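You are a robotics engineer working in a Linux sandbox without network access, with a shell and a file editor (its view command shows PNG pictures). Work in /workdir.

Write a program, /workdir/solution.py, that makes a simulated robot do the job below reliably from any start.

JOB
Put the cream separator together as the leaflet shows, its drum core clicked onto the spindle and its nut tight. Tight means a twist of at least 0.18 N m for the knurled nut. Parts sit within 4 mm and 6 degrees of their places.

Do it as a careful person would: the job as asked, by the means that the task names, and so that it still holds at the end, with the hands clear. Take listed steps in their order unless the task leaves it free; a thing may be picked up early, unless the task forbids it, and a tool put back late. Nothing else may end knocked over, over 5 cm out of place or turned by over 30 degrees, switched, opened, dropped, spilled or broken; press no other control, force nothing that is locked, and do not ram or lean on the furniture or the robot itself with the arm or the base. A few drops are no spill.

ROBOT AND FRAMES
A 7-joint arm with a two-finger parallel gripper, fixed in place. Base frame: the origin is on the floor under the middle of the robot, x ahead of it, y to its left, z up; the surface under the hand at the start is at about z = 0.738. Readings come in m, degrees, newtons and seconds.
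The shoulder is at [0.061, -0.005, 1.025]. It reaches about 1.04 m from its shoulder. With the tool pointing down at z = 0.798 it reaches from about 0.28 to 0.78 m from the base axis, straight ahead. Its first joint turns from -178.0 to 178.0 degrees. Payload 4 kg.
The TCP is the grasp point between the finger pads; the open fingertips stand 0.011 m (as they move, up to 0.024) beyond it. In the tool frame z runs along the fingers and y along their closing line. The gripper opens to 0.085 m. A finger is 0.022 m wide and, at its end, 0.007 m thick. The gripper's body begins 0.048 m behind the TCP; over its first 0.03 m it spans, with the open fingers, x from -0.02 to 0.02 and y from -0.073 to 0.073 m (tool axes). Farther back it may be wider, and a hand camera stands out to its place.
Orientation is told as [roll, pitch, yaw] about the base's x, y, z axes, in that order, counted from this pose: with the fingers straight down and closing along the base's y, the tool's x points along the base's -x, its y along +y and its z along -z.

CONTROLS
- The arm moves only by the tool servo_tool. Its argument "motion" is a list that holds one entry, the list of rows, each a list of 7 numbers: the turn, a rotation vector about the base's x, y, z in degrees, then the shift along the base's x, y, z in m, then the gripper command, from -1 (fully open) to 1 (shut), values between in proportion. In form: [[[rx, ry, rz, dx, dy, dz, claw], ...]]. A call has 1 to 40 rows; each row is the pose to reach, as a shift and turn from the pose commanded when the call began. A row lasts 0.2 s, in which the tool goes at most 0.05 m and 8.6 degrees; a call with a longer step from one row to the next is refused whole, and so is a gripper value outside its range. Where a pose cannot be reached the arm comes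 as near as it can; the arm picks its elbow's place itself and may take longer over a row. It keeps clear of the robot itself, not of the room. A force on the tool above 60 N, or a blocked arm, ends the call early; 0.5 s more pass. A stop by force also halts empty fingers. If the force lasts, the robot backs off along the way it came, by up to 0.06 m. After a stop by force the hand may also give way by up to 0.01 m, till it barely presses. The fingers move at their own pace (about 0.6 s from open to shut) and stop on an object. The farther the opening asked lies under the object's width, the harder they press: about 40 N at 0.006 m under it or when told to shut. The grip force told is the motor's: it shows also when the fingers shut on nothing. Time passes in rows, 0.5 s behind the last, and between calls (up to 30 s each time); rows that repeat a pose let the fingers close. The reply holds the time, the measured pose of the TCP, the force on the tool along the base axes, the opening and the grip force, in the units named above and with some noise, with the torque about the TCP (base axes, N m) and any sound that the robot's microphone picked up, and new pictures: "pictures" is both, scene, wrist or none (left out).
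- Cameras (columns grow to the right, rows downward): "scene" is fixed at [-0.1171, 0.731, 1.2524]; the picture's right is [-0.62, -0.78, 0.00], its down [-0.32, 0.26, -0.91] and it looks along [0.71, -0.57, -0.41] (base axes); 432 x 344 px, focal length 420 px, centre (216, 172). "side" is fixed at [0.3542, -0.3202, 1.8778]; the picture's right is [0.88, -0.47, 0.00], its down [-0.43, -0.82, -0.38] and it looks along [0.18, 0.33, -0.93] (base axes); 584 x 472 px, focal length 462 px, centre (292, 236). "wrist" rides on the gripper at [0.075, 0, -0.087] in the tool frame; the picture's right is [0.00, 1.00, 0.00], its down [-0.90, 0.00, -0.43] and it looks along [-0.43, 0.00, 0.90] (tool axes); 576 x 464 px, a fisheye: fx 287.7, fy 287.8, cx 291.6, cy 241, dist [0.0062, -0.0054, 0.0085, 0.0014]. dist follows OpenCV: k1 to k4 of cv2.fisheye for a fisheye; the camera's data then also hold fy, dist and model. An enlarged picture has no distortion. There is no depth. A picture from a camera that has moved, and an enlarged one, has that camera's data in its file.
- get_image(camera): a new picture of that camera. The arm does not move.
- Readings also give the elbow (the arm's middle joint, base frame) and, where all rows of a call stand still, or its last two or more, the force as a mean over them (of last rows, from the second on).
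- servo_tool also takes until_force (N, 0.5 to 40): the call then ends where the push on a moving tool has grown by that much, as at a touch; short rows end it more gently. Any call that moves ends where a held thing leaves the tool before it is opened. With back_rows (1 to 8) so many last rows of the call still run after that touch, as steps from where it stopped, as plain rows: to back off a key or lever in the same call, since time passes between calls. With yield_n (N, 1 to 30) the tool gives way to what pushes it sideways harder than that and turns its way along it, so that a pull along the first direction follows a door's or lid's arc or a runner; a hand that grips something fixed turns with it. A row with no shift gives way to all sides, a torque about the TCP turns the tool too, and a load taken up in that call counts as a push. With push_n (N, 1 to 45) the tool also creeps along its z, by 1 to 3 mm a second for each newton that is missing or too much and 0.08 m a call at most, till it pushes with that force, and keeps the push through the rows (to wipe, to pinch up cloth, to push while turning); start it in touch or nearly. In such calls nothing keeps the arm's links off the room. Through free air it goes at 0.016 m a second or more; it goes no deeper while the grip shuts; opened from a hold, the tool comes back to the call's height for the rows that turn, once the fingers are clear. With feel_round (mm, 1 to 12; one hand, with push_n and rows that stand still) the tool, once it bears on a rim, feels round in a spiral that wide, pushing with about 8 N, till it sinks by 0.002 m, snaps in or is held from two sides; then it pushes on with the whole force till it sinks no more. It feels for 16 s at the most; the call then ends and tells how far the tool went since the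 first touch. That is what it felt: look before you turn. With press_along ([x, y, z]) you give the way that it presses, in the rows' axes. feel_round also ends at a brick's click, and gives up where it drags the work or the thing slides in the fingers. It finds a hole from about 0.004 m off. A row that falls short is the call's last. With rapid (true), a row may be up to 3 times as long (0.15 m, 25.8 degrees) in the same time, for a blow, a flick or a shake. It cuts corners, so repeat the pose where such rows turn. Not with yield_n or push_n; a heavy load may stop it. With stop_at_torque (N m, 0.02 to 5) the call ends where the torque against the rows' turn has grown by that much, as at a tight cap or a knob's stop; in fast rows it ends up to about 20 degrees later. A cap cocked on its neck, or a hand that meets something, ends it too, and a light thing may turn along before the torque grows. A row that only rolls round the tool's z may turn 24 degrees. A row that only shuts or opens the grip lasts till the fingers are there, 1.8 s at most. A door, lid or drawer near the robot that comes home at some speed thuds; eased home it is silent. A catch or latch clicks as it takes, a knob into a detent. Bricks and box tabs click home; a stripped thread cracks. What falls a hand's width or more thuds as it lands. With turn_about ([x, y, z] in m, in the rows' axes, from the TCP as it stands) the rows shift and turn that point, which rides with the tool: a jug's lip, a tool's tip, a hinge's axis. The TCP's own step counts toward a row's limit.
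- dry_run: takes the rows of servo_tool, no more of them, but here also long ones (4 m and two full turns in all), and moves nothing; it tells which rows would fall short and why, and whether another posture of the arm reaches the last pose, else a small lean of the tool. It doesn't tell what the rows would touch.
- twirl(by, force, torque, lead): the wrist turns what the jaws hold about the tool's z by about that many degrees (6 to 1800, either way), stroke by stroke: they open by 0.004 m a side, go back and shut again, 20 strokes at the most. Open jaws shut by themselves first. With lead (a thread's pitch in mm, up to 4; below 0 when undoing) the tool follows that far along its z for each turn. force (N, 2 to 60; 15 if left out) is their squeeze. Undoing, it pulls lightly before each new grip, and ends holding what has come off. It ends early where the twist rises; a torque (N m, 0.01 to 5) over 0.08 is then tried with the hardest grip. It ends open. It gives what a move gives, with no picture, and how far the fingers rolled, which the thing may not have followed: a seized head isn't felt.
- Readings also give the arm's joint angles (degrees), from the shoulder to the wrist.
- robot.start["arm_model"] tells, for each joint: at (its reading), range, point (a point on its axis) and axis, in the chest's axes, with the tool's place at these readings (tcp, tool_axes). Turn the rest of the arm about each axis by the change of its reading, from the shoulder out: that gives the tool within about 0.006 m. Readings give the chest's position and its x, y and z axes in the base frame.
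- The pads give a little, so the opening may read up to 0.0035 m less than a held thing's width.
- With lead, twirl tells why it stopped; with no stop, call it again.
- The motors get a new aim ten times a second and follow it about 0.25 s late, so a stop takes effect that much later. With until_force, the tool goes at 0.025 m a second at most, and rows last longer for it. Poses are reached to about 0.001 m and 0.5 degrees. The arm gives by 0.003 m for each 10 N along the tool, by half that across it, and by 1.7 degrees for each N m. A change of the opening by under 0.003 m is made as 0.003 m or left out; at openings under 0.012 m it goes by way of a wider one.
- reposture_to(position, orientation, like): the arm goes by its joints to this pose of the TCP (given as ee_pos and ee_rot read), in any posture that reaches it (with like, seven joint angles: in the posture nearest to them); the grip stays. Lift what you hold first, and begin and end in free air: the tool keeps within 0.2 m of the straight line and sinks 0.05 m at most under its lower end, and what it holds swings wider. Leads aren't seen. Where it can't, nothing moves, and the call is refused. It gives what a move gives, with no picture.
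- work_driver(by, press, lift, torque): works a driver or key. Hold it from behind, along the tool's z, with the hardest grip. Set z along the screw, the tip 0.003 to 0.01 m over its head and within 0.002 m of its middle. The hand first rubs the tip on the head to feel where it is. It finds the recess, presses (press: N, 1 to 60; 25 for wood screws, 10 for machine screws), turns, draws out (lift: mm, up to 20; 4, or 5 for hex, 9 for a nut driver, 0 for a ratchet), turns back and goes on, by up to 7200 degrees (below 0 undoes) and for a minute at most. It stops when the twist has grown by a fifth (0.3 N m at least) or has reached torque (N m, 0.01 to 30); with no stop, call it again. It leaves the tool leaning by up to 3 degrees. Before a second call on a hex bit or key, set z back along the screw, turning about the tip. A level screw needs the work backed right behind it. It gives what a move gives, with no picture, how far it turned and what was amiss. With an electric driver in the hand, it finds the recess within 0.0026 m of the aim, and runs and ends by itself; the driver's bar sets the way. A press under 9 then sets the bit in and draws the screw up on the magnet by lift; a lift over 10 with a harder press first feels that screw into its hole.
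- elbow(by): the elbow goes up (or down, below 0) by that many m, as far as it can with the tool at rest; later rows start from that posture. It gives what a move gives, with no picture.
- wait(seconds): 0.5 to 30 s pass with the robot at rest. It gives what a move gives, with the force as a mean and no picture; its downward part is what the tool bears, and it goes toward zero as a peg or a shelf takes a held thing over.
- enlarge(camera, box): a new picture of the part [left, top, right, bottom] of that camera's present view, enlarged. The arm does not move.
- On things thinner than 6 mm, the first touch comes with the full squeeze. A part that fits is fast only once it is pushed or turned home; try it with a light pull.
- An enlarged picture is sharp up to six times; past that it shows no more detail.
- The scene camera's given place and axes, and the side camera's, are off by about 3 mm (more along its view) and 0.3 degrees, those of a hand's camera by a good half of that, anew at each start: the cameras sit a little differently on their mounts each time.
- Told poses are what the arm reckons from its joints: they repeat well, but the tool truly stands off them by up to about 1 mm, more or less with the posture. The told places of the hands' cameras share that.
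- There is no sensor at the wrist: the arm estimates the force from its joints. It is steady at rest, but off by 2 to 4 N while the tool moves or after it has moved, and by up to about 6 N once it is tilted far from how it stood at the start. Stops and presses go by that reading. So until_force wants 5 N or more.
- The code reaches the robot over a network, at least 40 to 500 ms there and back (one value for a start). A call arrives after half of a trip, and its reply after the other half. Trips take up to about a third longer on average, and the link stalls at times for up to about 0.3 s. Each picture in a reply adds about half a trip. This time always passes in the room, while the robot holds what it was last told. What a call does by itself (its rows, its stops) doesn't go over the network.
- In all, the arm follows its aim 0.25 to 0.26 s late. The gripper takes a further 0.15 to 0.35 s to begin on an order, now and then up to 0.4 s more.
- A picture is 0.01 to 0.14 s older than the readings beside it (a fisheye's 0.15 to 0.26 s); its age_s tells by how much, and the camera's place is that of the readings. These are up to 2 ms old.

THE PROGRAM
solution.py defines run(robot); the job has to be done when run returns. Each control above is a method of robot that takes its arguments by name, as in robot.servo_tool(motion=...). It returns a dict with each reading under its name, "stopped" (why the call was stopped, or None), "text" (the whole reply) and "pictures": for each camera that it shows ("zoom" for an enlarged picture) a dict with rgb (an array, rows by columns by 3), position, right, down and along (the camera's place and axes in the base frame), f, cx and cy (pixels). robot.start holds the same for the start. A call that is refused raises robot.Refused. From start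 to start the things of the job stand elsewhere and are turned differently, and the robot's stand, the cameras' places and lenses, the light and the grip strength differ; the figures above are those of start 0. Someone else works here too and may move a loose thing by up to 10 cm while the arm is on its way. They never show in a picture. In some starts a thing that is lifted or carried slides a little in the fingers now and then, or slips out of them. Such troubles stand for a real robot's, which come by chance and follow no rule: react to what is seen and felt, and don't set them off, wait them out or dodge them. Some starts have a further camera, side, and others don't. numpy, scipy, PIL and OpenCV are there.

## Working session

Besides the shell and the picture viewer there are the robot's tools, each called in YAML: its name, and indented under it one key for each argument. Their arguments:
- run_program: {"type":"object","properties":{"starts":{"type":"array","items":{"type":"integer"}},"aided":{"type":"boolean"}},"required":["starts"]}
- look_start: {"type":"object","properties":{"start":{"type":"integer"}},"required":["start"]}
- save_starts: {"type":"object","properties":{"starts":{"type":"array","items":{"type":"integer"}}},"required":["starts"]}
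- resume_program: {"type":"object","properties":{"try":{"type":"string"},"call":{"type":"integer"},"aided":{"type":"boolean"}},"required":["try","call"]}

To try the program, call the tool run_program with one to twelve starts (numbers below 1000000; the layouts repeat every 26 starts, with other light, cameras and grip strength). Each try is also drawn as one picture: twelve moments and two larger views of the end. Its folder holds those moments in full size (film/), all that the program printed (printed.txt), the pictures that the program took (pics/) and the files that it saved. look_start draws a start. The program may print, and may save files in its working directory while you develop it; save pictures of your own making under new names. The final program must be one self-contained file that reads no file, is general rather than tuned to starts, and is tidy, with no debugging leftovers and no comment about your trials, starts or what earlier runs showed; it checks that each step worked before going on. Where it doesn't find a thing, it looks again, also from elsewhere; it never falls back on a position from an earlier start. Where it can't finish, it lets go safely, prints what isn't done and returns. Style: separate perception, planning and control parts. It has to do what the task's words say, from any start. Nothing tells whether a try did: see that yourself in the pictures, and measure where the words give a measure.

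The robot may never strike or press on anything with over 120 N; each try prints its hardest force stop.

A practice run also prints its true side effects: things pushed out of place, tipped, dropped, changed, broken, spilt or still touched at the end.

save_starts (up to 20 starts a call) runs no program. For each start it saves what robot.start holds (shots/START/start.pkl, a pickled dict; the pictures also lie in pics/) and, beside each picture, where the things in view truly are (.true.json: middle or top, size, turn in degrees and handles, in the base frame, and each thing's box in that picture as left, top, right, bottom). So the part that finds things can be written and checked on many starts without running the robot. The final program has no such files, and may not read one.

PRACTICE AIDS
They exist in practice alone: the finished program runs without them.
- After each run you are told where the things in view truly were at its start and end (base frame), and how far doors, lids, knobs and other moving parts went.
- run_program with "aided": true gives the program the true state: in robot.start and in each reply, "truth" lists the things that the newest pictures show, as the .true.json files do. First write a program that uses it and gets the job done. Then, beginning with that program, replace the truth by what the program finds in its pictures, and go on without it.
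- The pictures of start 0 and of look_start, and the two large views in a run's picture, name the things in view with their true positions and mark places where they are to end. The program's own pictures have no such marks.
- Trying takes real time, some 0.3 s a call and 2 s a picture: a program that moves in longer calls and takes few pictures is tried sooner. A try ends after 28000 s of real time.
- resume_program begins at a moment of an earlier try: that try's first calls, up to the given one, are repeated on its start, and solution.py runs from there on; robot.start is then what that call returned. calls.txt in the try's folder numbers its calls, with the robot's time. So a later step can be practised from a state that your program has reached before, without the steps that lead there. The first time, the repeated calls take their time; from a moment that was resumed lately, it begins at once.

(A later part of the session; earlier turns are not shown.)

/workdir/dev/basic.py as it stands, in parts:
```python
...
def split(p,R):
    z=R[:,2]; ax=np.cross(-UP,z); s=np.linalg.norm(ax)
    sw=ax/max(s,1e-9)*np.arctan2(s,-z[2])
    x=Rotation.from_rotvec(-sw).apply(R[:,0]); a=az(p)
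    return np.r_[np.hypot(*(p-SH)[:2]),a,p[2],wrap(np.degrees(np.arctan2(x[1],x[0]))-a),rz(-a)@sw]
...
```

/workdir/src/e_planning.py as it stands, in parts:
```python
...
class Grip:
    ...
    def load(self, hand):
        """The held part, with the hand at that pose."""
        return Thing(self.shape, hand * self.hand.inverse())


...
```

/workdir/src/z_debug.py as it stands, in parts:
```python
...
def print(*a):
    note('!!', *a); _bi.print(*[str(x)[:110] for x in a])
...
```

```bash
cd /workdir && cat src/g_control.py src/h_handling.py
```

```text
# ----------------------------------------------------------------------------------------------
# Control
# ----------------------------------------------------------------------------------------------

TOLD_ZERO = np.diag([-1.0, 1.0, -1.0])
ROW_TIME, MOST_ROWS = 0.2, 40
BRISK, CARRYING, SLOW, CREEPING = 0.18, 0.12, 0.06, 0.04  # metres a second
NUT_TORQUE, NUT_LEAD = 0.3, 1.5
MOST_PUSH = 49


class Setback(Exception):
    """A step didn't work out, and may be tried again."""


class OutOfReach(Setback):
    """The arm couldn't take a pose."""


class Arm:
    """The arm and its gripper, with the newest readings.

    aim is the pose that the arm was last told to hold. After a stop it isn't known, so it is
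    reckoned anew from the readings at the ends of the next moves through free air.
    """

    def __init__(self, robot):
        self.robot = robot
        self.heard = []
        self.claw = -1.0
        self.take(robot.start)

    def call(self, control, **arguments):
        try:
            return control(**arguments)
        except self.robot.Refused as refusal:
            raise Setback(f"a call was refused ({refusal})") from refusal

    def take(self, reply, aim=None):
        axes = Rotation.from_euler("xyz", reply["ee_rot"], degrees=True).as_matrix() @ TOLD_ZERO
        self.pose = Pose(reply["ee_pos"], axes)
        self.force = np.array(reply["contact_force"], float)
        self.opening = reply["gripper_width"]
        if reply.get("heard"):
            self.heard.append(str(reply["heard"]))
        if aim is None or reply["stopped"]:
            self.aim, self.readings = self.pose, 0
        else:
            self.aim = aim
        return reply

    def clicked(self):
        return any("snap" in sound or "click" in sound for sound in self.heard)

    def follow(self, poses, **options):
        """Runs through the poses, one to a row. Tells why it stopped early, if it did."""
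        for first in range(0, len(poses), MOST_ROWS):
            stretch = poses[first:first + MOST_ROWS]
            rows = [[*np.degrees(step[3:]), *step[:3], self.claw]
                    for step in map(self.aim.step_to, stretch)]
            reply = self.call(self.robot.servo_tool, motion=[np.array(rows).tolist()], **options)
            if self.take(reply, stretch[-1])["stopped"]:
                return reply["stopped"]
        return None

    def move(self, *stations, speed=BRISK, rest=0):
        """Goes through free air by way of the stations, easing off and in."""
        way = [self.aim]
        for end in stations:
            way += between(way[-1], end, np.linspace(0, 1, 2 + 20 // len(stations))[1:])
        efforts = np.cumsum([0] + [
            max(np.linalg.norm(b.p - a.p) / (speed * ROW_TIME),
                Rotation.from_matrix(b.R @ a.R.T).magnitude() / np.radians(7.5), 1e-6)
            for a, b in zip(way, way[1:])])
        steps = np.r_[0.3, 0.7, np.ones(int(efforts[-1])), 0.7, 0.3] if efforts[-1] > 0.5 else [1]
        marks = np.cumsum(steps) / np.sum(steps) * efforts[-1]
        columns = np.transpose([arm_coordinates(pose) for pose in way])
        rows = np.transpose([np.interp(marks, efforts, column) for column in columns])
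        stopped = self.follow([*map(hand_at, rows)] + [stations[-1]] * rest)
        if stopped or np.linalg.norm(self.aim.p - self.pose.p) > 0.02:
            self.aim, self.readings = self.pose, 0
            raise Setback(stopped) if stopped else OutOfReach("the arm fell short")
        self.readings += 1
        share = max(1 / self.readings, 0.15)
        self.aim = self.aim.nudged(share * self.aim.step_to(self.pose), self.aim.p)

    def feel_to(self, hand, force=8, step=3 * MM):
        """Goes straight to that pose, unless it meets that force. Tells how far short it ends."""
        count = int(np.linalg.norm(hand.p - self.aim.p) / step) + 2
        places = np.linspace(self.aim.p, hand.p, count)
        self.follow([Pose(place, hand.R) for place in places[1:]], until_force=force)
        return (hand.p - self.pose.p) @ unit(hand.p - places[0])

    def ease(self):
        """Stops pressing down."""
        self.follow([self.aim.shifted(max(self.pose.p[2] - self.aim.p[2], 0) * Z)])

    def ask_opening(self, opening):
        """Sets the opening that the fingers take during the next move."""
        self.claw = float(np.clip(1 - 2 * opening / FULL_OPENING, -1, 1))

    def grip(self, opening):
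        self.ask_opening(opening)
        self.follow([self.aim])

    def screw(self, degrees, torque, lead):
        """Turns what is between the fingers. Tells whether the twist rose to that torque."""
        reply = self.call(self.robot.twirl, by=degrees, force=20, torque=torque, lead=lead)
        self.take(reply)
        self.ask_opening(self.opening)
        return "torque asked for" in (reply["stopped"] or "")

    def lift_elbow(self):
        with contextlib.suppress(self.robot.Refused):
            self.take(self.robot.elbow(by=0.1))

    def unwind(self, hands):
        """Goes to the first of the poses that it can, if any, with the elbow up and the wrist in
        the middle of its range."""
        for hand in hands:
            angles = Rotation.from_matrix(hand.R @ TOLD_ZERO).as_euler("xyz", degrees=True)
            with contextlib.suppress(self.robot.Refused):
                return self.take(self.robot.reposture_to(
                    position=hand.p.tolist(), orientation=angles.tolist(),
                    like=[bearing(hand.p), 10, 0, 90, 0, 60, 0]))
        return None


class Eye:
    """Takes pictures with the hand camera."""

    def __init__(self, arm):
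        self.arm = arm
        self.mount = Pose()
        self.lens = Lens(arm.robot.start["pictures"]["wrist"])

    def wide(self):
        picture = self.arm.robot.get_image(camera="wrist")["pictures"]["wrist"]
        return View(picture, self.arm.opening, self.mount)

    def close(self, points, margin=8):
        """An enlarged picture that holds the points."""
        pixels = self.lens((self.arm.pose * CAMERA * self.mount).local(points))
        low, high = (np.clip(corner, 0, self.lens.size)
                     for corner in (pixels.min(0) - margin, pixels.max(0) + margin))
        half = np.maximum((high - low) / 2, 48)
        middle = np.clip((low + high) / 2, half, self.lens.size - half)
        box = np.r_[middle - half, middle + half].astype(int).tolist()
        reply = self.arm.call(self.arm.robot.enlarge, camera="wrist", box=box)
        return View(reply["pictures"]["zoom"], self.arm.opening, self.mount)


class Handler:
    """Takes, carries, sets down and fastens the parts."""

    def __init__(self, arm, eye, bench):
        self.arm, self.eye, self.bench = arm, eye, bench
        self.grip = None

    def holding(self):
        return self.grip is not None and self.arm.opening > 1.2 * MM

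    def go(self, hand):
        """Takes the hand and its load to that pose, over whatever is in the way."""
        self.arm.move(*self.bench.route(self.arm.aim, hand, self.grip),
                      speed=CARRYING if self.grip else BRISK, rest=1)

    def look_at_load(self):
        """Sees how the part sits in the hand, and notes that grip."""
        hand, grip = self.arm.pose, self.grip
        load = grip.load(hand)
        if not grip.blind:
            load = fit_in_hand(load, hand, self.eye.close(load.points, 25))
        if not self.holding() or not (grip.blind or load.match > 0.45):
            raise Setback(f"the {grip.shape.name} isn't in the hand as it was taken")
        self.grip = replace(grip, hand=load.pose.inverse() * hand)
        return load

    def approach(self, thing, planner):
        """Hovers over a thing and looks at it again, until a plan suits what is seen."""
        bench = self.bench
        for _, plan in zip(range(3), iter(lambda: planner(thing), None)):
            self.arm.ask_opening(plan.grip.opening)
            self.go(hover(thing, plan.grip).shifted(plan.aside))
            view = self.eye.close(thing.points, 15)
            seen = fit_again(thing, view, bench.others(thing))
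            if not borne_out(seen, [view], slack=0 if thing.upright else 0.15):
                bench.phantoms.append(thing)
                raise Setback(f"the {thing.shape.name} isn't where it was")
            thing.pose = seen.pose
            if bench.cost_at(thing, plan.grip, 0) < np.inf:
                return plan
        raise Setback(f"there is no way to take the {thing.shape.name}")

    def grasp(self, thing, grip):
        arm, hand, over = self.arm, thing.pose * grip.hand, hover(thing, grip)
        arm.move(over, speed=SLOW)
        if arm.feel_to(hand) > 3 * MM:
            self.bench.snags.append(hand)
            raise Setback(f"the hand met something on its way to the {thing.shape.name}")
        arm.grip(0)
        if abs(arm.opening - grip.width) > 3.5 * MM or arm.opening < 1.2 * MM:
            self.bench.snags.append(hand)
            arm.grip(grip.opening)
            raise Setback(f"the fingers didn't close on the {thing.shape.name}")
        self.bench.loose.remove(thing)
        self.grip = grip

    def put(self, goal):
        """Lets the load down onto the goal by feel."""
        arm, rise = self.arm, self.bench.rise_over(goal)
        self.go((goal.pose * self.grip.hand).shifted(rise * Z))
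        for aside in np.vstack([np.zeros((2, 3)), 1.3 * MM * spokes(4)]):
            self.look_at_load()
            hand = (goal.pose * self.grip.hand).shifted(aside)
            arm.move(hand.shifted((rise - 0.008) * Z), hand.shifted((rise - 0.017) * Z),
                     speed=CREEPING)
            if (arm.feel_to(hand.shifted(-2 * MM * Z)) < 3.7 * MM
                    or self.look_at_load().middle[2] < goal.middle[2] + 2.5 * MM):
                return
            arm.move(arm.aim.shifted((hand.p[2] + rise - arm.aim.p[2]) * Z), speed=CREEPING)
        raise Setback(f"the {goal.shape.name} doesn't go down into its place")

    def let_go(self):
        arm, grip, self.grip = self.arm, self.grip, None
        arm.ease()
        arm.grip(grip.opening)
        arm.move(arm.aim.shifted(0.05 * upward(arm.aim, grip.endwise)), speed=SLOW)

    def carry(self, thing, planner):
        """Takes a thing to where the planner wants it, and tells where that is."""
        bench, plan = self.bench, self.approach(thing, planner)
        self.grasp(thing, plan.grip)
        lifted = self.arm.aim.shifted(
            (bench.rise_over(thing) if bench.on_stack(thing) else LOW_LIFT) * Z)
        self.arm.move(lifted, lifted.shifted(plan.aside), lifted.shifted(plan.aside + 0.01 * Z),
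                      speed=CREEPING)
        self.put(plan.goal)
        self.let_go()
        return plan.goal

    def empty(self):
        """Gets the hand up and empty: what it still holds is set down on the table."""
        arm = self.arm
        arm.move(arm.aim.shifted(0.03 * (Z if self.grip else upward(arm.aim))), speed=CREEPING)
        if self.holding():
            place = self.bench.refuge(self.grip.load(arm.pose), self.grip)
            if place:
                self.go((place.pose * self.grip.hand).shifted(0.05 * Z))
            height = self.grip.load(arm.aim).points[:, 2].min() - self.bench.table
            arm.feel_to(arm.aim.shifted(-(height + 5 * MM) * Z))
            self.let_go()
        elif self.grip:
            self.bench.last_fall, self.grip = self.grip.load(arm.pose).middle, None

    def press(self, thing, is_home):
        """Presses on a part's top with shut fingers, harder and harder, until it is home."""
        arm, touch = self.arm, poke(thing.crown)
        arm.ask_opening(0)
        self.go(touch.shifted(HOVER * Z))
        arm.move(touch.shifted(0.004 * Z), speed=SLOW)
        for depth in np.arange(4, 65, 4) * MM:
            home = is_home(touch.p[2] - arm.pose.p[2])
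            stopped = arm.follow([touch.shifted((left - depth) * Z) for left in (2 * MM, 0)])
            if home or stopped or arm.force[2] > MOST_PUSH:
                break
        arm.move(touch.shifted(HOVER * Z), speed=SLOW)

    def click_core(self, core):
        self.press(core, lambda sunk: self.arm.clicked())
        if not self.arm.clicked():
            raise Setback("the drum core didn't click")

    def tighten_nut(self, nut):
        arm, hold = self.arm, HOLDS[NUT][0]
        hand = Pose(nut.pose.p + (hold.floor * MM + fingertip(hold.width * MM)) * Z,
                    hand_axes(bearing(nut.middle)))
        arm.ask_opening((hold.width + 2 * hold.play) * MM)
        self.go(hand.shifted(0.035 * Z))
        arm.move(hand.shifted(0.015 * Z), speed=SLOW)
        if arm.feel_to(hand) > 3 * MM:
            raise Setback("the fingers met something on their way to the nut")
        tight = any(arm.screw(1800, NUT_TORQUE, NUT_LEAD) for _ in range(3))
        arm.move(arm.aim.shifted(0.04 * Z), speed=SLOW)
        if not tight:
            raise Setback("the nut doesn't get tight")

    def push_stopper(self, stopper, seat):
        """Turns the stopper where it stands until its handle lies right, and pushes it home."""
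        if abs(turn_to(stopper, seat)) > 3:
            plan = self.approach(stopper, lambda thing: self.bench.transfer(thing, thing))
            self.grasp(stopper, plan.grip)
            held = self.look_at_load()
            self.arm.move(self.arm.aim.turned(turn(Z, turn_to(held, seat)), held.crown))
            self.let_go()
        way = stopper.pose.p[2] - seat.pose.p[2]
        if way > 2 * MM:
            self.press(stopper, lambda sunk: sunk > way - 2 * MM)

    def fasten(self, thing, seat):
        if thing.shape is CORE:
            self.click_core(thing)
        elif thing.shape is NUT:
            self.tighten_nut(thing)
        else:
            self.push_stopper(thing, seat)


def scan(arm, eye, stations, height):
    """Wide views from these radii and bearings."""
    for radius, toward in stations:
        arm.move(overlook(radius, toward, height), rest=1)
        yield eye.wide()


def find_housing(arm, eye):
    bearings, views = (40, 10, 65, -20, -45, 90, -70), []
    if not arm.unwind(overlook(radius, toward, TOLD_TABLE + height)
                      for radius, height in ((0.36, 0.3), (0.44, 0.26), (0.44, 0.38))
                      for toward in bearings):
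        raise Setback("the arm finds no way into a working posture")
    for view in scan(arm, eye, [(0.36, toward) for toward in bearings], TOLD_TABLE + 0.3):
        views.append(view)
        housing = spot_housing(views, TOLD_TABLE) if len(views) > 1 else None
        if housing and housing.match > 0.4:
            return housing
    raise Setback("the motor housing is nowhere to be seen")


def measure_housing(arm, eye):
    """Finds the housing and its label, and learns how the camera sits on the hand."""
    housing = find_housing(arm, eye)
    arm.move(front_view(housing), rest=1)
    label, pads, views = eye.close(housing.points), eye.close(arm.pose(OPEN_PADS.points), 20), []
    for distance, twist, lean, slant in ((0.26, -80, 35, 25), (0.18, -80, 5, 0), (0.17, 0, 25, 10),
                                         (0.18, 80, 5, 0), (0.26, 80, 35, 25)):
        hand = viewpoint(housing.crown, distance, bearing(housing.middle) + twist, lean, slant)
        if in_reach(hand):
            arm.move(hand, rest=1)
            views.append(eye.close(housing.points[HOUSING.points[:, 2] > 0.07]))
    mount, housing = calibrate(housing, views, pads)
    label.camera = label.told * mount
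    faced = face_housing(label, housing)
    if housing.match < 0.5 or faced.match < 0.3:
        raise Setback("the motor housing and its label can't be made out")
    eye.mount = mount
    return faced


class Scout:
    """Moves the camera about, to find the loose parts and to check the stack."""

    def __init__(self, arm, eye, bench):
        self.arm, self.eye, self.bench = arm, eye, bench
        self.patterns = itertools.cycle([(0, 1), (0.04, 0.85), (-0.03, 1.2)])

    def go(self, hand):
        self.arm.ask_opening(FULL_OPENING)
        self.arm.lift_elbow()
        self.arm.move(*self.bench.route(self.arm.aim, hand), rest=1)

    def go_over(self, marks, distance, twists):
        """Takes the camera to where it sees the marks. Tells whether it got there."""
        hand = self.bench.lookout(marks, distance, twists)
        with contextlib.suppress(OutOfReach):
            if hand:
                self.go(hand)
                return True
        return False

    def inspect(self, expected):
        """Looks at a part from two sides. Tells how it stands, or None if it isn't there."""
        shape, twists = expected.shape, np.array([50, 30, 85, 120, 15])
        rim = np.append(expected.middle[:2], expected.top + 2 * MM) + shape.radius * spokes(12)
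        views = [self.eye.close(expected.points, 20) for side in (-1, 1)
                 if self.go_over(rim, 0.19 + shape.size / 2, side * twists)]
        others = self.bench.others(expected)
        thing = fit_freely(expected, views, others) if views else None
        if thing is None or thing.points[:, 2].min() < self.bench.table - 6 * MM:
            return None
        return thing if borne_out(thing, views) and not is_among(thing, others) else None

    def check_seat(self):
        """Notes and tells what rests on the next seat."""
        bench, seat = self.bench, self.bench.seats[0]
        bench.loose = [thing for thing in bench.loose if not bench.on_stack(thing)]
        thing = self.inspect(seat.shifted(UNFASTENED.get(seat.shape, 0) / 2 * Z))
        if thing is None or thing.pose.p[2] < seat.pose.p[2] - 4.5 * MM:
            return None
        bench.loose.insert(0, thing)
        return thing

    def chart_table(self):
        """Wide views of the table, from other places each time."""
        bench, (shift, spread) = self.bench, next(self.patterns)
        stations = [(radius + shift, bearing(bench.housing.middle) + aside * spread)
                    for radius, aside in ((0.36, 4), (0.36, -18), (0.36, -42), (0.62, -42),
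                                          (0.62, -20), (0.62, 2), (0.62, 22), (0.36, 28))]
        height = max(bench.table + 0.31, *(thing.top + 0.05 for thing in bench.surmised()))
        self.go(overlook(*stations[0], height))
        self.arm.unwind([self.arm.aim])
        return Chart(list(scan(self.arm, self.eye, stations, height)))

    def glimpses(self, shape):
        """Looks closely at one place after another, and tells of each thing like that shape."""
        for place in self.bench.hiding_places():
            if self.go_over(place + 0.012 * (Z + spokes(8)), 0.3, (0, 50, -50, 100, -100)):
                view = self.eye.close(place + (0.045 + shape.size) * spokes(8))
                thing = spot_fallen(shape, view, place, self.bench.others())
                if borne_out(thing, [view]):
                    yield thing

    def search(self):
        """Finds the loose things afresh."""
        bench, former = self.bench, self.bench.loose
        seated, chart = self.check_seat(), self.chart_table()
        bench.loose = [seated] if seated else []
        found = take_stock(chart, bench.table, bench.missing() + [STAND], bench.others(),
                           bench.phantoms)
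        bench.loose += [thing for thing in found if thing.upright]
        bench.note_bare(chart.bare(bench.table))
        for shape in bench.missing():
            faint = [thing for thing in spot(shape, chart, bench.table, bench.others())
                     if thing.match > 0.12 and Chart.read(bench.from_edge, thing.middle) > -0.015]
            hints = [thing for thing in former + faint[:2]
                     if thing.shape is shape and not is_among(thing, bench.loose)]
            sightings = map(self.inspect, itertools.chain(hints, self.glimpses(shape)))
            bench.loose[:0] = itertools.islice(filter(None, sightings), 1)

    def review(self):
        """Looks at the parts that only rest on the stack, from the bottom up. Tells each seat, and
        what is seen on it."""
        bench = self.bench
        built = [thing.shape for thing in bench.others() if bench.on_stack(thing)]
        if CREAM_SPOUT in built:
            self.go(front_view(bench.housing))
        for seat in (seat for seat in bench.stack if seat.shape in COVERS):
            if COVERS[seat.shape] not in built:
                yield seat, self.inspect(seat)
            elif seat.shape in SPOUTS:
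                yield seat, fit_spin(seat, [self.eye.close(seat.points)], [], bench.others(seat))
            elif seat.shape is FLOAT and STOPPER not in built:
                self.go(viewpoint(seat.crown, 0.23, bearing(seat.crown), 25, 0))
                yield seat, seat.shifted(stem_offset(self.eye.close(seat.crown[None]), seat))

    def first_fault(self):
        """The lowest seat whose part has been knocked out of place, or None."""
        return next((seat for seat, thing in self.review()
                     if thing is None or misfit(thing, seat) > 1.1), None)
```

```bash
cd /workdir && cat src/j_job.py src/z_debug.py; ls src; cat build.sh n.sh r.sh
```

```text
# ----------------------------------------------------------------------------------------------
# Job
# ----------------------------------------------------------------------------------------------

MOST_SETBACKS = 7  # in a row
MOST_STEPS = 30


def persist(step):
    """Tries a step until it works. The step is told whether an earlier attempt went wrong."""
    for attempt in range(MOST_SETBACKS):
        try:
            return step(attempt > 0)
        except Setback as trouble:
            print(f"Setback: {trouble}.")
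    raise Setback("too many setbacks in a row")


class Job:
    """Builds the separator part by part."""

    def __init__(self, robot):
        arm = self.arm = Arm(robot)
        eye = Eye(arm)
        self.bench = Bench(persist(lambda again: measure_housing(arm, eye)))
        self.handler, self.scout = Handler(arm, eye, self.bench), Scout(arm, eye, self.bench)

    def find(self, shape):
        thing = self.bench.part(shape)
        if thing is None:
            raise Setback(f"the {shape.name} is nowhere to be seen")
        return thing

    def shift(self, thing, planner):
        """Carries a thing, and keeps track of it. Tells whether it went onto the stack."""
        self.arm.heard.clear()
        placed = self.handler.carry(thing, planner)
        self.bench.loose.insert(0, placed)
        if not placed.upright:
            self.scout.search()
        return self.bench.on_stack(placed)

    def make_room(self):
        """Moves away each part that the stack would shut in by the time that it is due."""
        bench = self.bench
        for index, seat in list(enumerate(bench.seats))[1:]:
            thing = bench.part(seat.shape)
            if thing and level_distance(thing.middle, seat.middle) < 0.25:
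                later = bench.after(index).transfer(thing, seat) if thing.upright else None
                if later is None or later.cost > 8:
                    plan = bench.stopover(thing)
                    if plan and (later is None or plan.cost < later.cost - 3):
                        self.shift(thing, bench.stopover)

    def bring(self, shape):
        """Brings a part onto the stack, by way of the table if one grip won't do."""
        if not any(self.shift(self.find(shape), self.bench.toward_seat) for _ in range(4)):
            raise Setback(f"no grip brings the {shape.name} to its seat")

    def clear_seat(self):
        """Sets aside the part that lies on the next seat, if one does."""
        thing = self.bench.part(self.bench.seats[0].shape)
        if thing and self.bench.on_stack(thing):
            self.shift(thing, self.bench.stopover)

    def mend(self):
        """Takes the stack down to the lowest part that has been knocked out of place."""
        bench = self.bench
        while True:
            if bench.seats[0].shape is HOPPER:
                self.clear_seat()
            fault = self.scout.first_fault()
            if fault is None:
                return
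            print(f"The {fault.shape.name} has shifted, and is fitted anew.")
            while fault in bench.stack:
                self.clear_seat()
                bench.seats.insert(0, bench.stack.pop())
                self.scout.check_seat()

    def fit_next(self, again):
        """One attempt at the leaflet's next step; again tells that an earlier one went wrong."""
        bench, seat = self.bench, self.bench.seats[0]
        if again:
            self.handler.empty()
        if again or bench.part(seat.shape) is None:
            self.scout.search()
        thing = self.find(seat.shape)
        if not has_arrived(thing, seat):
            if again or seat.shape is STOPPER:
                self.mend()
                seat = bench.seats[0]
            if seat.shape in (MILK_SPOUT, HOPPER):
                self.make_room()
            self.bring(seat.shape)
            thing = self.scout.check_seat()
        if seat.shape in UNFASTENED and thing and has_arrived(thing, seat):
            self.handler.fasten(thing, seat)
            thing = self.scout.check_seat()
        if thing is None or misfit(thing, seat) > 1:
            raise Setback(f"the {seat.shape.name} doesn't sit as it should")
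        bench.loose.remove(thing)
        bench.stack.append(bench.seats.pop(0))

    def build(self):
        """Goes through the leaflet and draws the hand back. Tells which seats aren't in order."""
        bench, fault = self.bench, None
        with contextlib.suppress(Setback):
            for _ in range(MOST_STEPS):
                if bench.seats:
                    persist(self.fit_next)
            fault = persist(lambda again: self.scout.first_fault())
        with contextlib.suppress(Setback):
            persist(lambda again: self.handler.empty())
            self.scout.go(overlook(0.33, bearing(bench.housing.middle), bench.table + 0.33))
        return [fault] * bool(fault) + bench.seats


def run(robot):
    try:
        undone = [seat.shape for seat in Job(robot).build()]
    except Setback:
        undone = [shape for shape, _, _ in LEAFLET]
    if undone:
        print("Not done:", ", ".join(shape.name for shape in undone))
    else:
        print("The cream separator is put together.")


import pickle as _pk, time as _tm, builtins as _bi
LOG = []
def note(*a):
    open('notes.txt', 'a').write(' '.join('[' + ' '.join('%.1f' % v for v in x) + ']' if isinstance(x, np.ndarray) else ('%.2f' % x if isinstance(x, float) else str(x)) for x in a) + '\n')
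def print(*a):
    note('!!', *a); _bi.print(*[str(x)[:110] for x in a])
_view_init = View.__init__
def _vi(self, picture, opening, mount):
    _view_init(self, picture, opening, mount)
    self.index = len(LOG)
    LOG.append(dict(picture, w=opening, mount=(mount.p, mount.R), fits=[]))
View.__init__ = _vi
def mark(view, thing, label=''):
    LOG[view.index]['fits'].append((label, thing.shape.name, thing.pose.p, thing.pose.R, thing.match))
def rv(R): return Rotation.from_matrix(R).as_rotvec(degrees=True)
def _wrap(owner, name, after):
    f = owner[name] if isinstance(owner, dict) else getattr(owner, name)
    def g(*a, **k):
        t0 = _tm.process_time(); r = f(*a, **k); _S['dt'] = _tm.process_time() - t0; after(r, *a, **k); return r
    owner.__setitem__(name, g) if isinstance(owner, dict) else setattr(owner, name, g)
_S = {}
def _take(r, s, reply, aim=None):
    _S['reply'] = reply
    if 'out of reach' in reply['text'] and aim is not None: note('  SHORT', np.array(reply['joint angles']), reply['text'].split('as the arm can:')[1].split(chr(10))[0][:150])
    if 'fingers rolled' in reply: note('  twirl t', reply['t'], reply['fingers rolled'], reply['strokes'], s.pose.p * 1e3, reply['stopped'], reply.get('heard', ''))
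_wrap(Arm, 'take', _take)
_wrap(Arm, 'follow', lambda r, s, poses, **o: note('    t', _S['reply']['t'], 'n', len(poses), 'feel' if o else '', 'p', s.pose.p * 1e3, 'err', (s.pose.p - poses[-1].p) * 1e3, 'F', s.force, 'w %.1f' % (s.opening * 1e3), (r or '')[:75], 'HEARD ' + str(_S['reply']['heard']) if _S['reply'].get('heard') else ''))
def _co(h):
    c = arm_coordinates(h); return 'r%.2f tw%.0f lean%.0f' % (c[0], c[3], np.degrees(np.linalg.norm(c[4:])))
_wrap(Bench, 'transfer', lambda r, s, t, g: s.on_stack(g) and note('plan', t.shape.name, 'n', len(s.stack), *(['None'] if r is None else [_co(t.pose * r.grip.hand), '->', _co(r.goal.pose * r.grip.hand), 'aside', r.aside * 1e3, 'cost', float(r.cost)]), 'cpu', _S['dt']))
_le = Arm.lift_elbow
def _le2(s):
    j, t = np.array(_S['reply']['joint angles']), _S['reply']['t']; _le(s)
    note('    t elbow', _S['reply']['t'] - t, j[:3], np.array(_S['reply']['joint angles'])[:3], (s.pose.p - s.aim.p) * 1e3, _S['reply']['stopped'])
Arm.lift_elbow = _le2
_G = globals()
_wrap(_G, 'fit_again', lambda r, t, v, o: (mark(v, r, 'pick'), note('  seen', v.index, (r.pose.p - t.pose.p) * 1e3, wrap(r.pose.yaw - t.pose.yaw), 'm', r.match)))
_wrap(_G, 'fit_in_hand', lambda r, g, h, v: (mark(v, r, 'held'), note('  held', v.index, (r.pose(g.pose.local(h(.016 * Z))) - h(.016 * Z)) @ h.R * 1e3, rv(r.pose.R @ g.pose.R.T) @ h.R, 'm', r.match)))
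_wrap(_G, 'fit_freely', lambda r, g, V, o: ([mark(v, r, 'insp') for v in V], note('  insp', g.shape.name, V[0].index, (r.pose.p - g.pose.p) * 1e3, 'tilt', r.pose.tilt, 'yaw', wrap(r.pose.yaw - g.pose.yaw), 'm', r.match, 'cpu', _S['dt'])))
_wrap(_G, 'take_stock', lambda r, c, *a: note('stock', c.views[0].index, *['%s %.0f,%.0f %.2f' % (t.shape.name.split()[-1], *t.pose.p[:2] * 1e3, t.match) for t in r], 'cpu', _S['dt']))
_wrap(_G, 'spot_housing', lambda r, *a: r and note('spot housing', r.pose.p * 1e3, r.match))
_wrap(_G, 'face_housing', lambda r, v, h: (mark(v, r, 'label'), note('housing', r.pose.p * 1e3, r.pose.yaw, r.match, h.match)))
_wrap(_G, 'spot_fallen', lambda r, sh, v, p, o: (mark(v, r, 'hunt'), note('  hunt', sh.name, v.index, p * 1e3, r.middle * 1e3, 'tilt', r.pose.tilt, 'm', r.match, 'cpu', _S['dt'])))
_wrap(_G, 'stem_offset', lambda r, v, s: (mark(v, s.shifted(r), 'peer'), note('  peer', v.index, r * 1e3)))
_wrap(_G, 'fit_spin', lambda r, t, V, f, o=(): len(f) or (mark(V[0], r, 'tube'), note('  tube', V[0].index, wrap(r.pose.yaw - t.pose.yaw), 'm', r.match)))
_wrap(Bench, 'stopover', lambda r, s, t: note('stopover', t.shape.name, 'tilt', t.pose.tilt, *(['None'] if r is None else [_co(t.pose * r.grip.hand), '->', _co(r.goal.pose * r.grip.hand), r.goal.middle * 1e3, 'tilt', r.goal.pose.tilt, 'w', r.grip.width * 1e3, 'cost', float(r.cost)]), 'cpu', _S['dt']))
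_run = run
def run(robot):
    try: _run(robot)
    except Exception:
        import traceback; note(traceback.format_exc()); raise
    finally:
        note('end cpu', _tm.process_time(), 'pictures', len(LOG))
        _pk.dump(LOG, open('log.pkl', 'wb'))
a_geometry.py
b_shapes.py
c_perception.py
d_search.py
e_planning.py
g_control.py
h_handling.py
j_job.py
z_debug.py
#!/bin/bash
# usage: build.sh [extra files appended for practice]
cd /workdir; cat src/[a-y]_*.py "$@" > solution.py; python3 -m py_compile solution.py
#!/bin/bash
# usage: n.sh 025 8  -> notes without elbow noise
grep -v 'can: row 1$\|^chest\|^joints allow\|t elbow' /workdir/runs/$1_start$2/notes.txt
#!/bin/bash
# usage: r.sh 044 [before] [after] -> context of each trouble
for d in /workdir/runs/$1_start*; do s=${d##*start}; echo "== $s $(grep '^housing' $d/notes.txt | cut -d']' -f2)"; /workdir/n.sh $1 $s | grep -v '^    t\|put together\|^stock\|^end' | sed 's/ cpu .*//; s/ aside \[0.0 0.0 0.0\]//; s/; the commanded.*//' | grep -B${2:-3} -A${3:-0} '^!!' | cut -c1-140; done
```

```bash
cd /workdir && ls runs/044_start38 && head -c 2500 runs/044_start38/calls.txt; echo; grep 't elbow\|SHORT' runs/044_start38/notes.txt | head -12 | cut -c1-220
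```

```text
calls.txt
film
film.png
log.pkl
notes.txt
pics
printed.txt
solution.py
1 7.3 s reposture_to
2 8.3 s servo_tool
3 8.4 s get_image
4 11.0 s servo_tool
5 11.1 s get_image
6 15.8 s servo_tool
7 15.9 s enlarge
8 16.0 s enlarge
9 19.9 s servo_tool
10 20.0 s enlarge
11 22.4 s servo_tool
12 22.5 s enlarge
13 26.3 s servo_tool
14 26.4 s enlarge
15 30.3 s servo_tool
16 30.3 s enlarge
17 32.8 s servo_tool
18 32.9 s enlarge
19 35.7 s elbow
20 41.0 s servo_tool
21 41.1 s enlarge
22 42.7 s elbow
23 47.2 s servo_tool
24 47.3 s enlarge
25 49.5 s elbow
26 52.6 s servo_tool
27 53.7 s reposture_to
28 54.7 s servo_tool
29 54.8 s get_image
30 57.1 s servo_tool
31 57.1 s get_image
32 59.6 s servo_tool
33 59.7 s get_image
34 62.7 s servo_tool
35 62.8 s get_image
36 65.7 s servo_tool
37 65.7 s get_image
38 68.6 s servo_tool
39 68.7 s get_image
40 71.5 s servo_tool
41 71.6 s get_image
42 74.6 s servo_tool
43 74.7 s get_image
44 91.3 s servo_tool
45 91.4 s enlarge
46 92.3 s servo_tool
47 96.7 s servo_tool
48 97.9 s servo_tool
49 99.7 s servo_tool
50 103.2 s servo_tool
51 103.4 s enlarge
52 105.3 s servo_tool
53 108.1 s servo_tool
54 108.9 s servo_tool
55 109.9 s servo_tool
56 112.1 s servo_tool
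57 113.0 s elbow
58 116.3 s servo_tool
59 116.4 s enlarge
60 117.4 s elbow
61 121.9 s servo_tool
62 122.0 s enlarge
63 125.5 s servo_tool
64 127.1 s servo_tool
65 128.1 s servo_tool
66 129.1 s servo_tool
67 130.1 s servo_tool
68 131.1 s servo_tool
69 132.1 s servo_tool
70 133.1 s servo_tool
71 134.1 s servo_tool
72 135.1 s servo_tool
73 137.2 s servo_tool
74 138.2 s elbow
75 141.5 s servo_tool
76 141.6 s enlarge
77 142.5 s elbow
78 147.0 s servo_tool
79 147.1 s enlarge
80 152.4 s servo_tool
81 152.5 s enlarge
82 153.3 s servo_tool
83 155.9 s servo_tool
84 157.6 s servo_tool
85 159.4 s servo_tool
86 165.6 s servo_tool
87 165.7 s enlarge
88 167.6 s servo_tool
89 174.8 s servo_tool
90 175.6 s servo_tool
91 176.8 s servo_tool
92 178.9 s servo_tool
93 179.8 s elbow
94 183.3 s servo_tool
95 183.4 s enlarge
96 185.0 s elbow
97 189.5 s servo_tool
98 189.6 s enlarge
99 193.8 s servo_tool
100 193.9 s enlarge
101 194.8 s servo_tool
102 197.4 s servo_tool
103 199.1 s servo_tool
104 200.9 s servo_tool
105 205.2 s servo_tool
106 205.3 s enlarge
107 207.1 s servo_tool
108 213.5 s servo_tool
109 214.3 s servo_tool
110 215.5 s servo_tool
111 217.7 s servo_tool
112 218.6 s elbow
113 222.1 s servo_tool
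114 222.2 s enlarge
115 223.2 s elbow
116 227.7 s servo_tool
117 227.8 s enlarge
118 232.0 s servo_tool
119 232.1 s enlarge
120 232.9 s servo_tool
121 235.6 s servo_tool
122 237.3 
    t elbow 2.90 [13.1 65.4 -61.8] [22.5 56.8 -21.1] [0.0 0.0 0.0] None
    t elbow 1.70 [106.2 36.6 44.8] [95.3 32.9 25.2] [0.0 0.0 0.0] None
    t elbow 2.30 [12.6 36.1 -33.1] [16.0 34.7 -26.8] [0.0 0.0 0.0] None
    t elbow 0.90 [49.4 42.6 -13.1] [49.4 42.6 -13.1] [0.0 0.0 0.0] None
    t elbow 1.10 [90.7 32.0 17.4] [90.7 32.0 17.4] [0.0 0.0 0.0] None
    t elbow 1.00 [53.6 50.9 -6.9] [53.6 51.0 -6.9] [0.0 0.0 0.0] None
    t elbow 1.00 [92.7 32.5 21.2] [92.7 32.5 21.1] [0.0 0.0 0.0] None
    t elbow 0.90 [57.4 51.9 4.1] [57.4 51.9 4.1] [0.0 0.0 0.0] None
    t elbow 1.70 [102.0 39.9 38.0] [91.6 37.2 19.9] [0.0 0.0 0.0] None
    t elbow 0.90 [51.3 52.2 -14.3] [51.3 52.3 -14.3] [0.0 0.0 0.0] None
    t elbow 1.10 [88.2 35.5 13.9] [88.2 35.5 13.9] [0.0 0.0 0.0] None
    t elbow 0.90 [34.9 53.3 -13.9] [34.9 53.3 -13.9] [0.0 0.0 0.0] None
```

```bash
cd /workdir && ls shots | tr '\n' ' '; python3 - <<'E'
import pickle,glob,numpy as np
for d in sorted(glob.glob('shots/*'),key=lambda s:int(s.split('/')[-1])):
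    s=pickle.load(open(d+'/start.pkl','rb'))
    print(d.split('/')[-1], np.round(s['ee_pos'],2), s['ee_rot'], s['joint angles'])
print(s['arm_model'])
E
```

```text
0 1 10 11 12 13 14 15 16 17 18 19 2 20 21 22 23 24 25 3 4 5 6 7 8 9 0 [0.42 0.24 1.07] [0.0, 0.0, 0.0] [14.1, 19.3, -27.5, 80.4, 8.9, 82.5, 138.5]
1 [ 0.41 -0.21  1.13] [0.1, 0.0, 0.0] [-11.8, 13.0, 26.0, 77.3, -5.8, 91.0, -142.9]
2 [0.4  0.23 1.09] [0.0, 0.0, 0.0] [18.5, 14.4, -19.8, 81.9, 4.8, 84.6, 141.7]
3 [0.47 0.28 1.08] [0.0, 0.0, 0.0] [25.0, 26.1, -15.6, 67.0, 6.8, 87.7, 140.7]
4 [ 0.37 -0.27  1.13] [0.0, 0.0, 0.0] [-28.5, 13.4, 16.6, 76.9, -3.8, 90.3, -135.4]
5 [0.04 0.46 1.05] [0.1, -0.1, -0.1] [95.9, 20.6, 4.2, 79.4, -1.4, 79.9, 88.3]
6 [0.46 0.02 1.07] [0.1, -0.1, 0.1] [-45.2, 41.7, -94.4, 86.9, 41.8, 95.1, 134.1]
7 [0.35 0.3  1.11] [0.0, -0.1, 0.0] [46.1, 14.1, 0.6, 79.2, -0.1, 86.7, 134.5]
8 [ 0.45 -0.08  1.06] [0.0, 0.0, -0.1] [7.6, 13.1, 24.8, 90.2, -5.6, 78.0, -162.2]
9 [ 0.46 -0.02  1.07] [0.1, -0.1, 0.0] [124.4, -42.3, 80.8, 89.1, 42.0, 96.8, 139.3]
10 [0.32 0.33 1.09] [0.0, 0.0, 0.0] [48.3, 15.0, -4.8, 80.4, 1.2, 84.6, 127.0]
11 [0.3  0.35 1.1 ] [0.2, 0.2, 0.1] [58.2, 14.9, 4.6, 79.4, -1.4, 85.7, 126.5]
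12 [0.43 0.15 1.06] [0.1, 0.1, 0.0] [-20.0, 23.4, -61.8, 86.5, 20.6, 82.5, 137.4]
13 [0.25 0.38 1.1 ] [0.0, 0.0, 0.0] [70.6, 15.9, 10.1, 78.4, -2.8, 85.9, 119.3]
14 [0.08 0.45 1.06] [0.0, 0.0, 0.0] [88.0, 19.9, 1.4, 80.2, -0.5, 79.9, 93.4]
15 [0.48 0.09 1.08] [0.0, 0.0, 0.1] [-25.5, 26.1, -60.1, 80.6, 22.5, 86.0, 146.7]
16 [0.37 0.27 1.04] [0.0, 0.0, 0.0] [30.9, 15.8, -12.8, 90.3, 3.6, 74.3, 135.8]
17 [0.51 0.15 1.03] [0.0, 0.0, 0.0] [-7.2, 29.9, -43.4, 77.9, 20.4, 80.1, 144.2]
18 [ 0.54 -0.08  1.03] [0.0, 0.0, 0.1] [15.5, 27.9, 41.8, 78.2, -18.4, 80.7, -154.1]
19 [ 0.46 -0.07  1.1 ] [0.0, 0.0, -0.1] [17.7, 13.7, 37.3, 82.5, -8.3, 86.6, -160.8]
20 [ 0.46 -0.03  1.07] [0.1, -0.1, 0.0] [122.3, -43.0, 80.1, 89.3, 42.6, 97.1, 140.9]
21 [ 0.42 -0.18  1.13] [0.0, 0.0, -0.1] [-4.1, 12.9, 29.8, 77.1, -6.4, 91.7, -147.0]
22 [0.43 0.16 1.06] [0.0, -0.1, 0.0] [-1.3, 16.1, -33.2, 87.5, 9.0, 79.1, 147.5]
23 [0.46 0.04 1.08] [0.1, 0.0, -0.1] [-42.9, 39.6, -92.5, 85.3, 39.7, 95.3, 133.8]
24 [0.45 0.09 1.1 ] [0.0, 0.0, 0.0] [-32.1, 24.3, -68.9, 80.7, 22.6, 90.1, 145.2]
25 [0.45 0.3  1.03] [0.0, -0.1, 0.0] [32.8, 26.7, -6.9, 75.4, 3.2, 78.0, 140.4]
{'at': [32.76, 26.67, -6.91, 75.44, 3.21, 77.96, 140.42], 'range': [[-175.0, 175.0], [-126.0, 126.0], [-175.0, 175.0], [2.0, 145.0], [-175.0, 175.0], [-117.0, 117.0], [-175.0, 175.0]], 'point': [[0.06, 0.0, -0.1284], [0.0629, -0.0045, 0.0], [0.1458, 0.0412, 0.188], [0.2212, 0.0973, 0.3763], [0.3743, 0.2322, 0.3336], [0.4541, 0.2984, 0.3117], [0.4543, 0.2987, 0.1443]], 'axis': [[0.0, 0.0, 1.0], [-0.5412, 0.8409, 0.0], [-0.3775, -0.2429, -0.8936], [-0.6277, 0.7766, 0.054], [-0.7539, -0.6237, 0.2066], [-0.6375, 0.7704, -0.0007], [-0.002, -0.0007, 1.0]], 'slides': [False, False, False, False, False, False, False], 'tcp': [0.4546, 0.2988, 0.0022],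 'tool_axes': [[-1.0, -0.0006, -0.002], [-0.0006, 1.0, 0.0007], [0.002, 0.0007, -1.0]]}
```

```bash
cd /workdir && grep -n 'SHORT\|^!!' runs/044_start38/notes.txt | cut -c1-230 | head -30; grep '^housing' runs/044_start38/notes.txt; for s in 35 36 37 39 40; do echo $s $(grep -c SHORT runs/044_start$s/notes.txt); done
```

```text
107:!! Setback: stopped in row 6: the held thing left the tool; the commanded pose is now the measured one.
166:!! Setback: the knurled nut isn't where it was.
290:  SHORT [14.4 84.5 -133.0 79.9 -89.3 -104.7 175.3]  row 16 (row 16: joint 7 at its end (1 is at the shoulder); short by 0.011 m and 9.0 degrees)
294:  SHORT [17.7 85.5 -139.2 78.5 -85.0 -110.5 175.2]  row 2 (row 2: joint 7 at its end (1 is at the shoulder); short by 0.019 m and 0.0 degrees)
296:!! Setback: the arm fell short.
297:  SHORT [16.1 81.8 -135.7 76.4 -89.3 -107.8 175.6]  row 5 (row 5: joint 7 at its end (1 is at the shoulder); short by 0.007 m and 0.0 degrees)
302:  SHORT [21.9 73.8 -142.8 64.5 -85.6 -117.5 175.1]  row 15 (row 15: joint 6, 7 at its end (1 is at the shoulder); short by 0.009 m and 6.0 degrees)
323:  SHORT [25.1 74.6 -131.7 62.5 -86.2 -116.1 175.4]  row 14 (row 14: joint 6, 7 at its end (1 is at the shoulder); short by 0.007 m and 6.0 degrees)
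329:  SHORT [16.6 80.2 -138.6 74.4 -89.1 -111.7 175.2]  row 15 (row 15: joint 7 at its end (1 is at the shoulder); short by 0.005 m and 3.0 degrees)
349:  SHORT [21.9 73.9 -142.7 64.8 -85.4 -117.5 175.3]  row 15 (row 15: joint 6, 7 at its end (1 is at the shoulder); short by 0.009 m and 6.0 degrees)
362:  SHORT [21.8 73.9 -142.8 64.7 -85.4 -117.4 175.4]  row 15 (row 15: joint 6, 7 at its end (1 is at the shoulder); short by 0.009 m and 6.0 degrees)
382:  SHORT [22.9 72.1 -142.2 62.2 -85.2 -117.3 175.3]  row 15 (row 15: joint 6, 7 at its end (1 is at the shoulder); short by 0.009 m and 7.0 degrees)
398:  SHORT [23.1 72.1 -142.5 62.0 -85.0 -117.4 175.4]  row 15 (row 15: joint 6, 7 at its end (1 is at the shoulder); short by 0.009 m and 7.0 degrees)
408:  SHORT [21.9 73.7 -142.7 64.7 -85.4 -117.4 175.5]  row 15 (row 15: joint 6, 7 at its end (1 is at the shoulder); short by 0.009 m and 6.0 degrees)
411:  SHORT [22.1 72.2 -142.5 63.3 -85.8 -117.5 175.3]  row 4 (row 4: joint 6, 7 at its end (1 is at the shoulder); short by 0.007 m and 0.0 degrees)
415:!! The cream separator is put together.
housing [416.5 530.9 736.9] -120.00 1.13 1.00
35 0
36 1
37 0
39 0
40 0
```

```bash
cd /workdir && grep -n 't elbow\|^plan\|^stock\|^!!' runs/044_start38/notes.txt | sed 's/\[0.0 0.0 0.0\] None//; s/ aside.*//' | cut -c1-110 | sed -n 18,75p
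```

```text
109:    t elbow 0.90 [34.9 53.3 -13.9] [34.9 53.3 -13.9] 
111:    t elbow 1.10 [89.5 35.0 16.4] [89.5 35.1 16.4] 
114:    t elbow 2.40 [4.5 44.7 -50.8] [17.6 37.3 -24.6] 
124:stock 36 hopper 87,737 0.58 spout 117,467 0.57 spout 714,422 0.57 chamber 249,651 0.55 float 311,501 0.63 
125:plan cone disc n 4 r0.61 tw4 lean0 -> r0.64 tw4 lean0
139:    t elbow 0.90 [53.3 51.4 -7.9] [53.3 51.5 -7.9] 
141:    t elbow 1.70 [92.8 35.7 22.1] [83.6 34.8 6.9] 
144:plan drum hood n 5 r0.45 tw-2 lean0 -> r0.64 tw4 lean0
158:    t elbow 1.30 [49.1 52.2 -20.8] [52.3 51.3 -11.1] 
160:    t elbow 1.00 [91.7 33.7 19.6] [91.7 33.7 19.5] 
163:plan knurled nut n 6 r0.77 tw-2 lean20 -> r0.64 tw4 lean20
166:!! Setback: the knurled nut isn't where it was.
168:    t elbow 0.90 [18.5 60.9 4.9] [18.5 60.9 4.9] 
170:    t elbow 1.70 [103.2 37.7 41.0] [91.9 34.4 21.1] 
173:    t elbow 2.30 [9.1 40.6 -42.3] [27.1 34.1 -9.5] 
183:stock 55 hopper 87,738 0.58 spout 118,467 0.57 spout 713,422 0.54 chamber 249,651 0.54 float 311,501 0.64 
184:plan knurled nut n 6 r0.79 tw-7 lean20 -> r0.64 tw4 lean20
198:    t elbow 0.90 [46.1 36.7 -16.7] [46.1 36.7 -16.7] 
200:    t elbow 1.00 [88.3 33.7 15.1] [88.3 33.9 15.1] 
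209:    t elbow 0.90 [53.2 51.4 -8.5] [53.2 51.4 -8.5] 
211:    t elbow 1.00 [89.8 33.9 17.4] [89.8 34.0 17.4] 
214:plan float chamber n 9 r0.68 tw46 lean0 -> r0.64 tw4 lean0
215:plan orange float n 10 r0.55 tw-34 lean38 -> r0.63 tw-11 lean38
216:plan milk spout n 7 r0.49 tw24 lean30 -> r0.67 tw39 lean30
230:    t elbow 1.90 [25.7 47.6 -28.4] [39.9 44.2 0.0] 
232:    t elbow 2.10 [112.7 40.7 55.2] [96.3 33.5 24.5] 
235:plan cream spout n 8 r0.74 tw29 lean10 -> r0.64 tw-2 lean10
249:    t elbow 0.90 [63.6 42.3 -0.2] [63.6 42.3 -0.2] 
251:    t elbow 1.40 [99.2 32.9 29.7] [93.9 31.8 20.7] 
254:plan float chamber n 9 r0.68 tw46 lean0 -> r0.64 tw4 lean0
268:    t elbow 0.90 [54.0 51.0 -6.6] [54.0 51.0 -6.6] 
270:    t elbow 1.10 [91.3 29.8 18.6] [91.4 30.1 18.7] 
273:plan orange float n 10 r0.55 tw-34 lean38 -> r0.63 tw-11 lean38
287:    t elbow 0.90 [46.8 26.3 -20.5] [46.8 26.3 -20.5] 
289:    t elbow 1.00 [74.2 31.2 -8.5] [74.2 31.2 -8.6] 
293:plan milk hopper n 11 r0.69 tw-38 lean14 -> r0.63 tw-4 lean14
296:!! Setback: the arm fell short.
299:    t elbow 1.00 [16.1 81.8 -135.7] [16.1 81.9 -135.7] 
301:    t elbow 2.70 [50.1 42.8 -71.5] [71.2 28.8 -17.6] 
305:    t elbow 1.40 [21.9 73.8 -142.8] [20.7 72.8 -140.2] 
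315:stock 86 hopper 87,738 0.56 stand 580,344 0.70 stopper 551,275 0.47 cpu 7.68
316:    t elbow 10.00 [21.8 50.7 -128.3] [-2.3 30.4 -120.1] 
320:    t elbow 2.90 [-10.8 31.6 -93.3] [1.4 8.9 -60.0] 
322:    t elbow 1.30 [55.5 35.8 -33.9] [59.3 34.3 -25.5] 
326:    t elbow 1.10 [25.1 74.6 -131.7] [24.3 73.6 -129.4] 
328:    t elbow 3.00 [47.7 46.7 -73.4] [75.5 29.0 -10.2] 
332:plan milk hopper n 11 r0.68 tw-38 lean14 -> r0.63 tw-4 lean14
346:    t elbow 3.00 [27.1 63.7 -98.9] [31.5 51.2 -38.0] 
348:    t elbow 1.40 [64.5 30.4 -30.3] [70.6 28.7 -18.3] 
352:    t elbow 1.00 [21.9 73.9 -142.7] [20.8 73.0 -140.5] 
356:    t elbow 2.20 [2.3 62.8 -116.1] [-6.5 45.4 -103.3] 
359:    t elbow 2.50 [18.2 51.1 -89.1] [30.0 30.3 -44.0] 
361:    t elbow 1.40 [63.8 31.0 -32.3] [69.4 29.2 -21.0] 
365:plan red stopper n 12 r0.56 tw-47 lean20 -> r0.63 tw4 lean20
379:    t elbow 2.40 [28.4 56.7 -100.5] [32.8 38.8 -53.3] 
381:    t elbow 1.40 [63.5 30.8 -31.6] [70.1 29.1 -18.4] 
395:    t elbow 2.90 [36.4 59.3 -101.8] [41.9 42.4 -42.2] 
397:    t elbow 1.70 [64.4 30.4 -29.4] [72.8 28.3 -12.8] 
```

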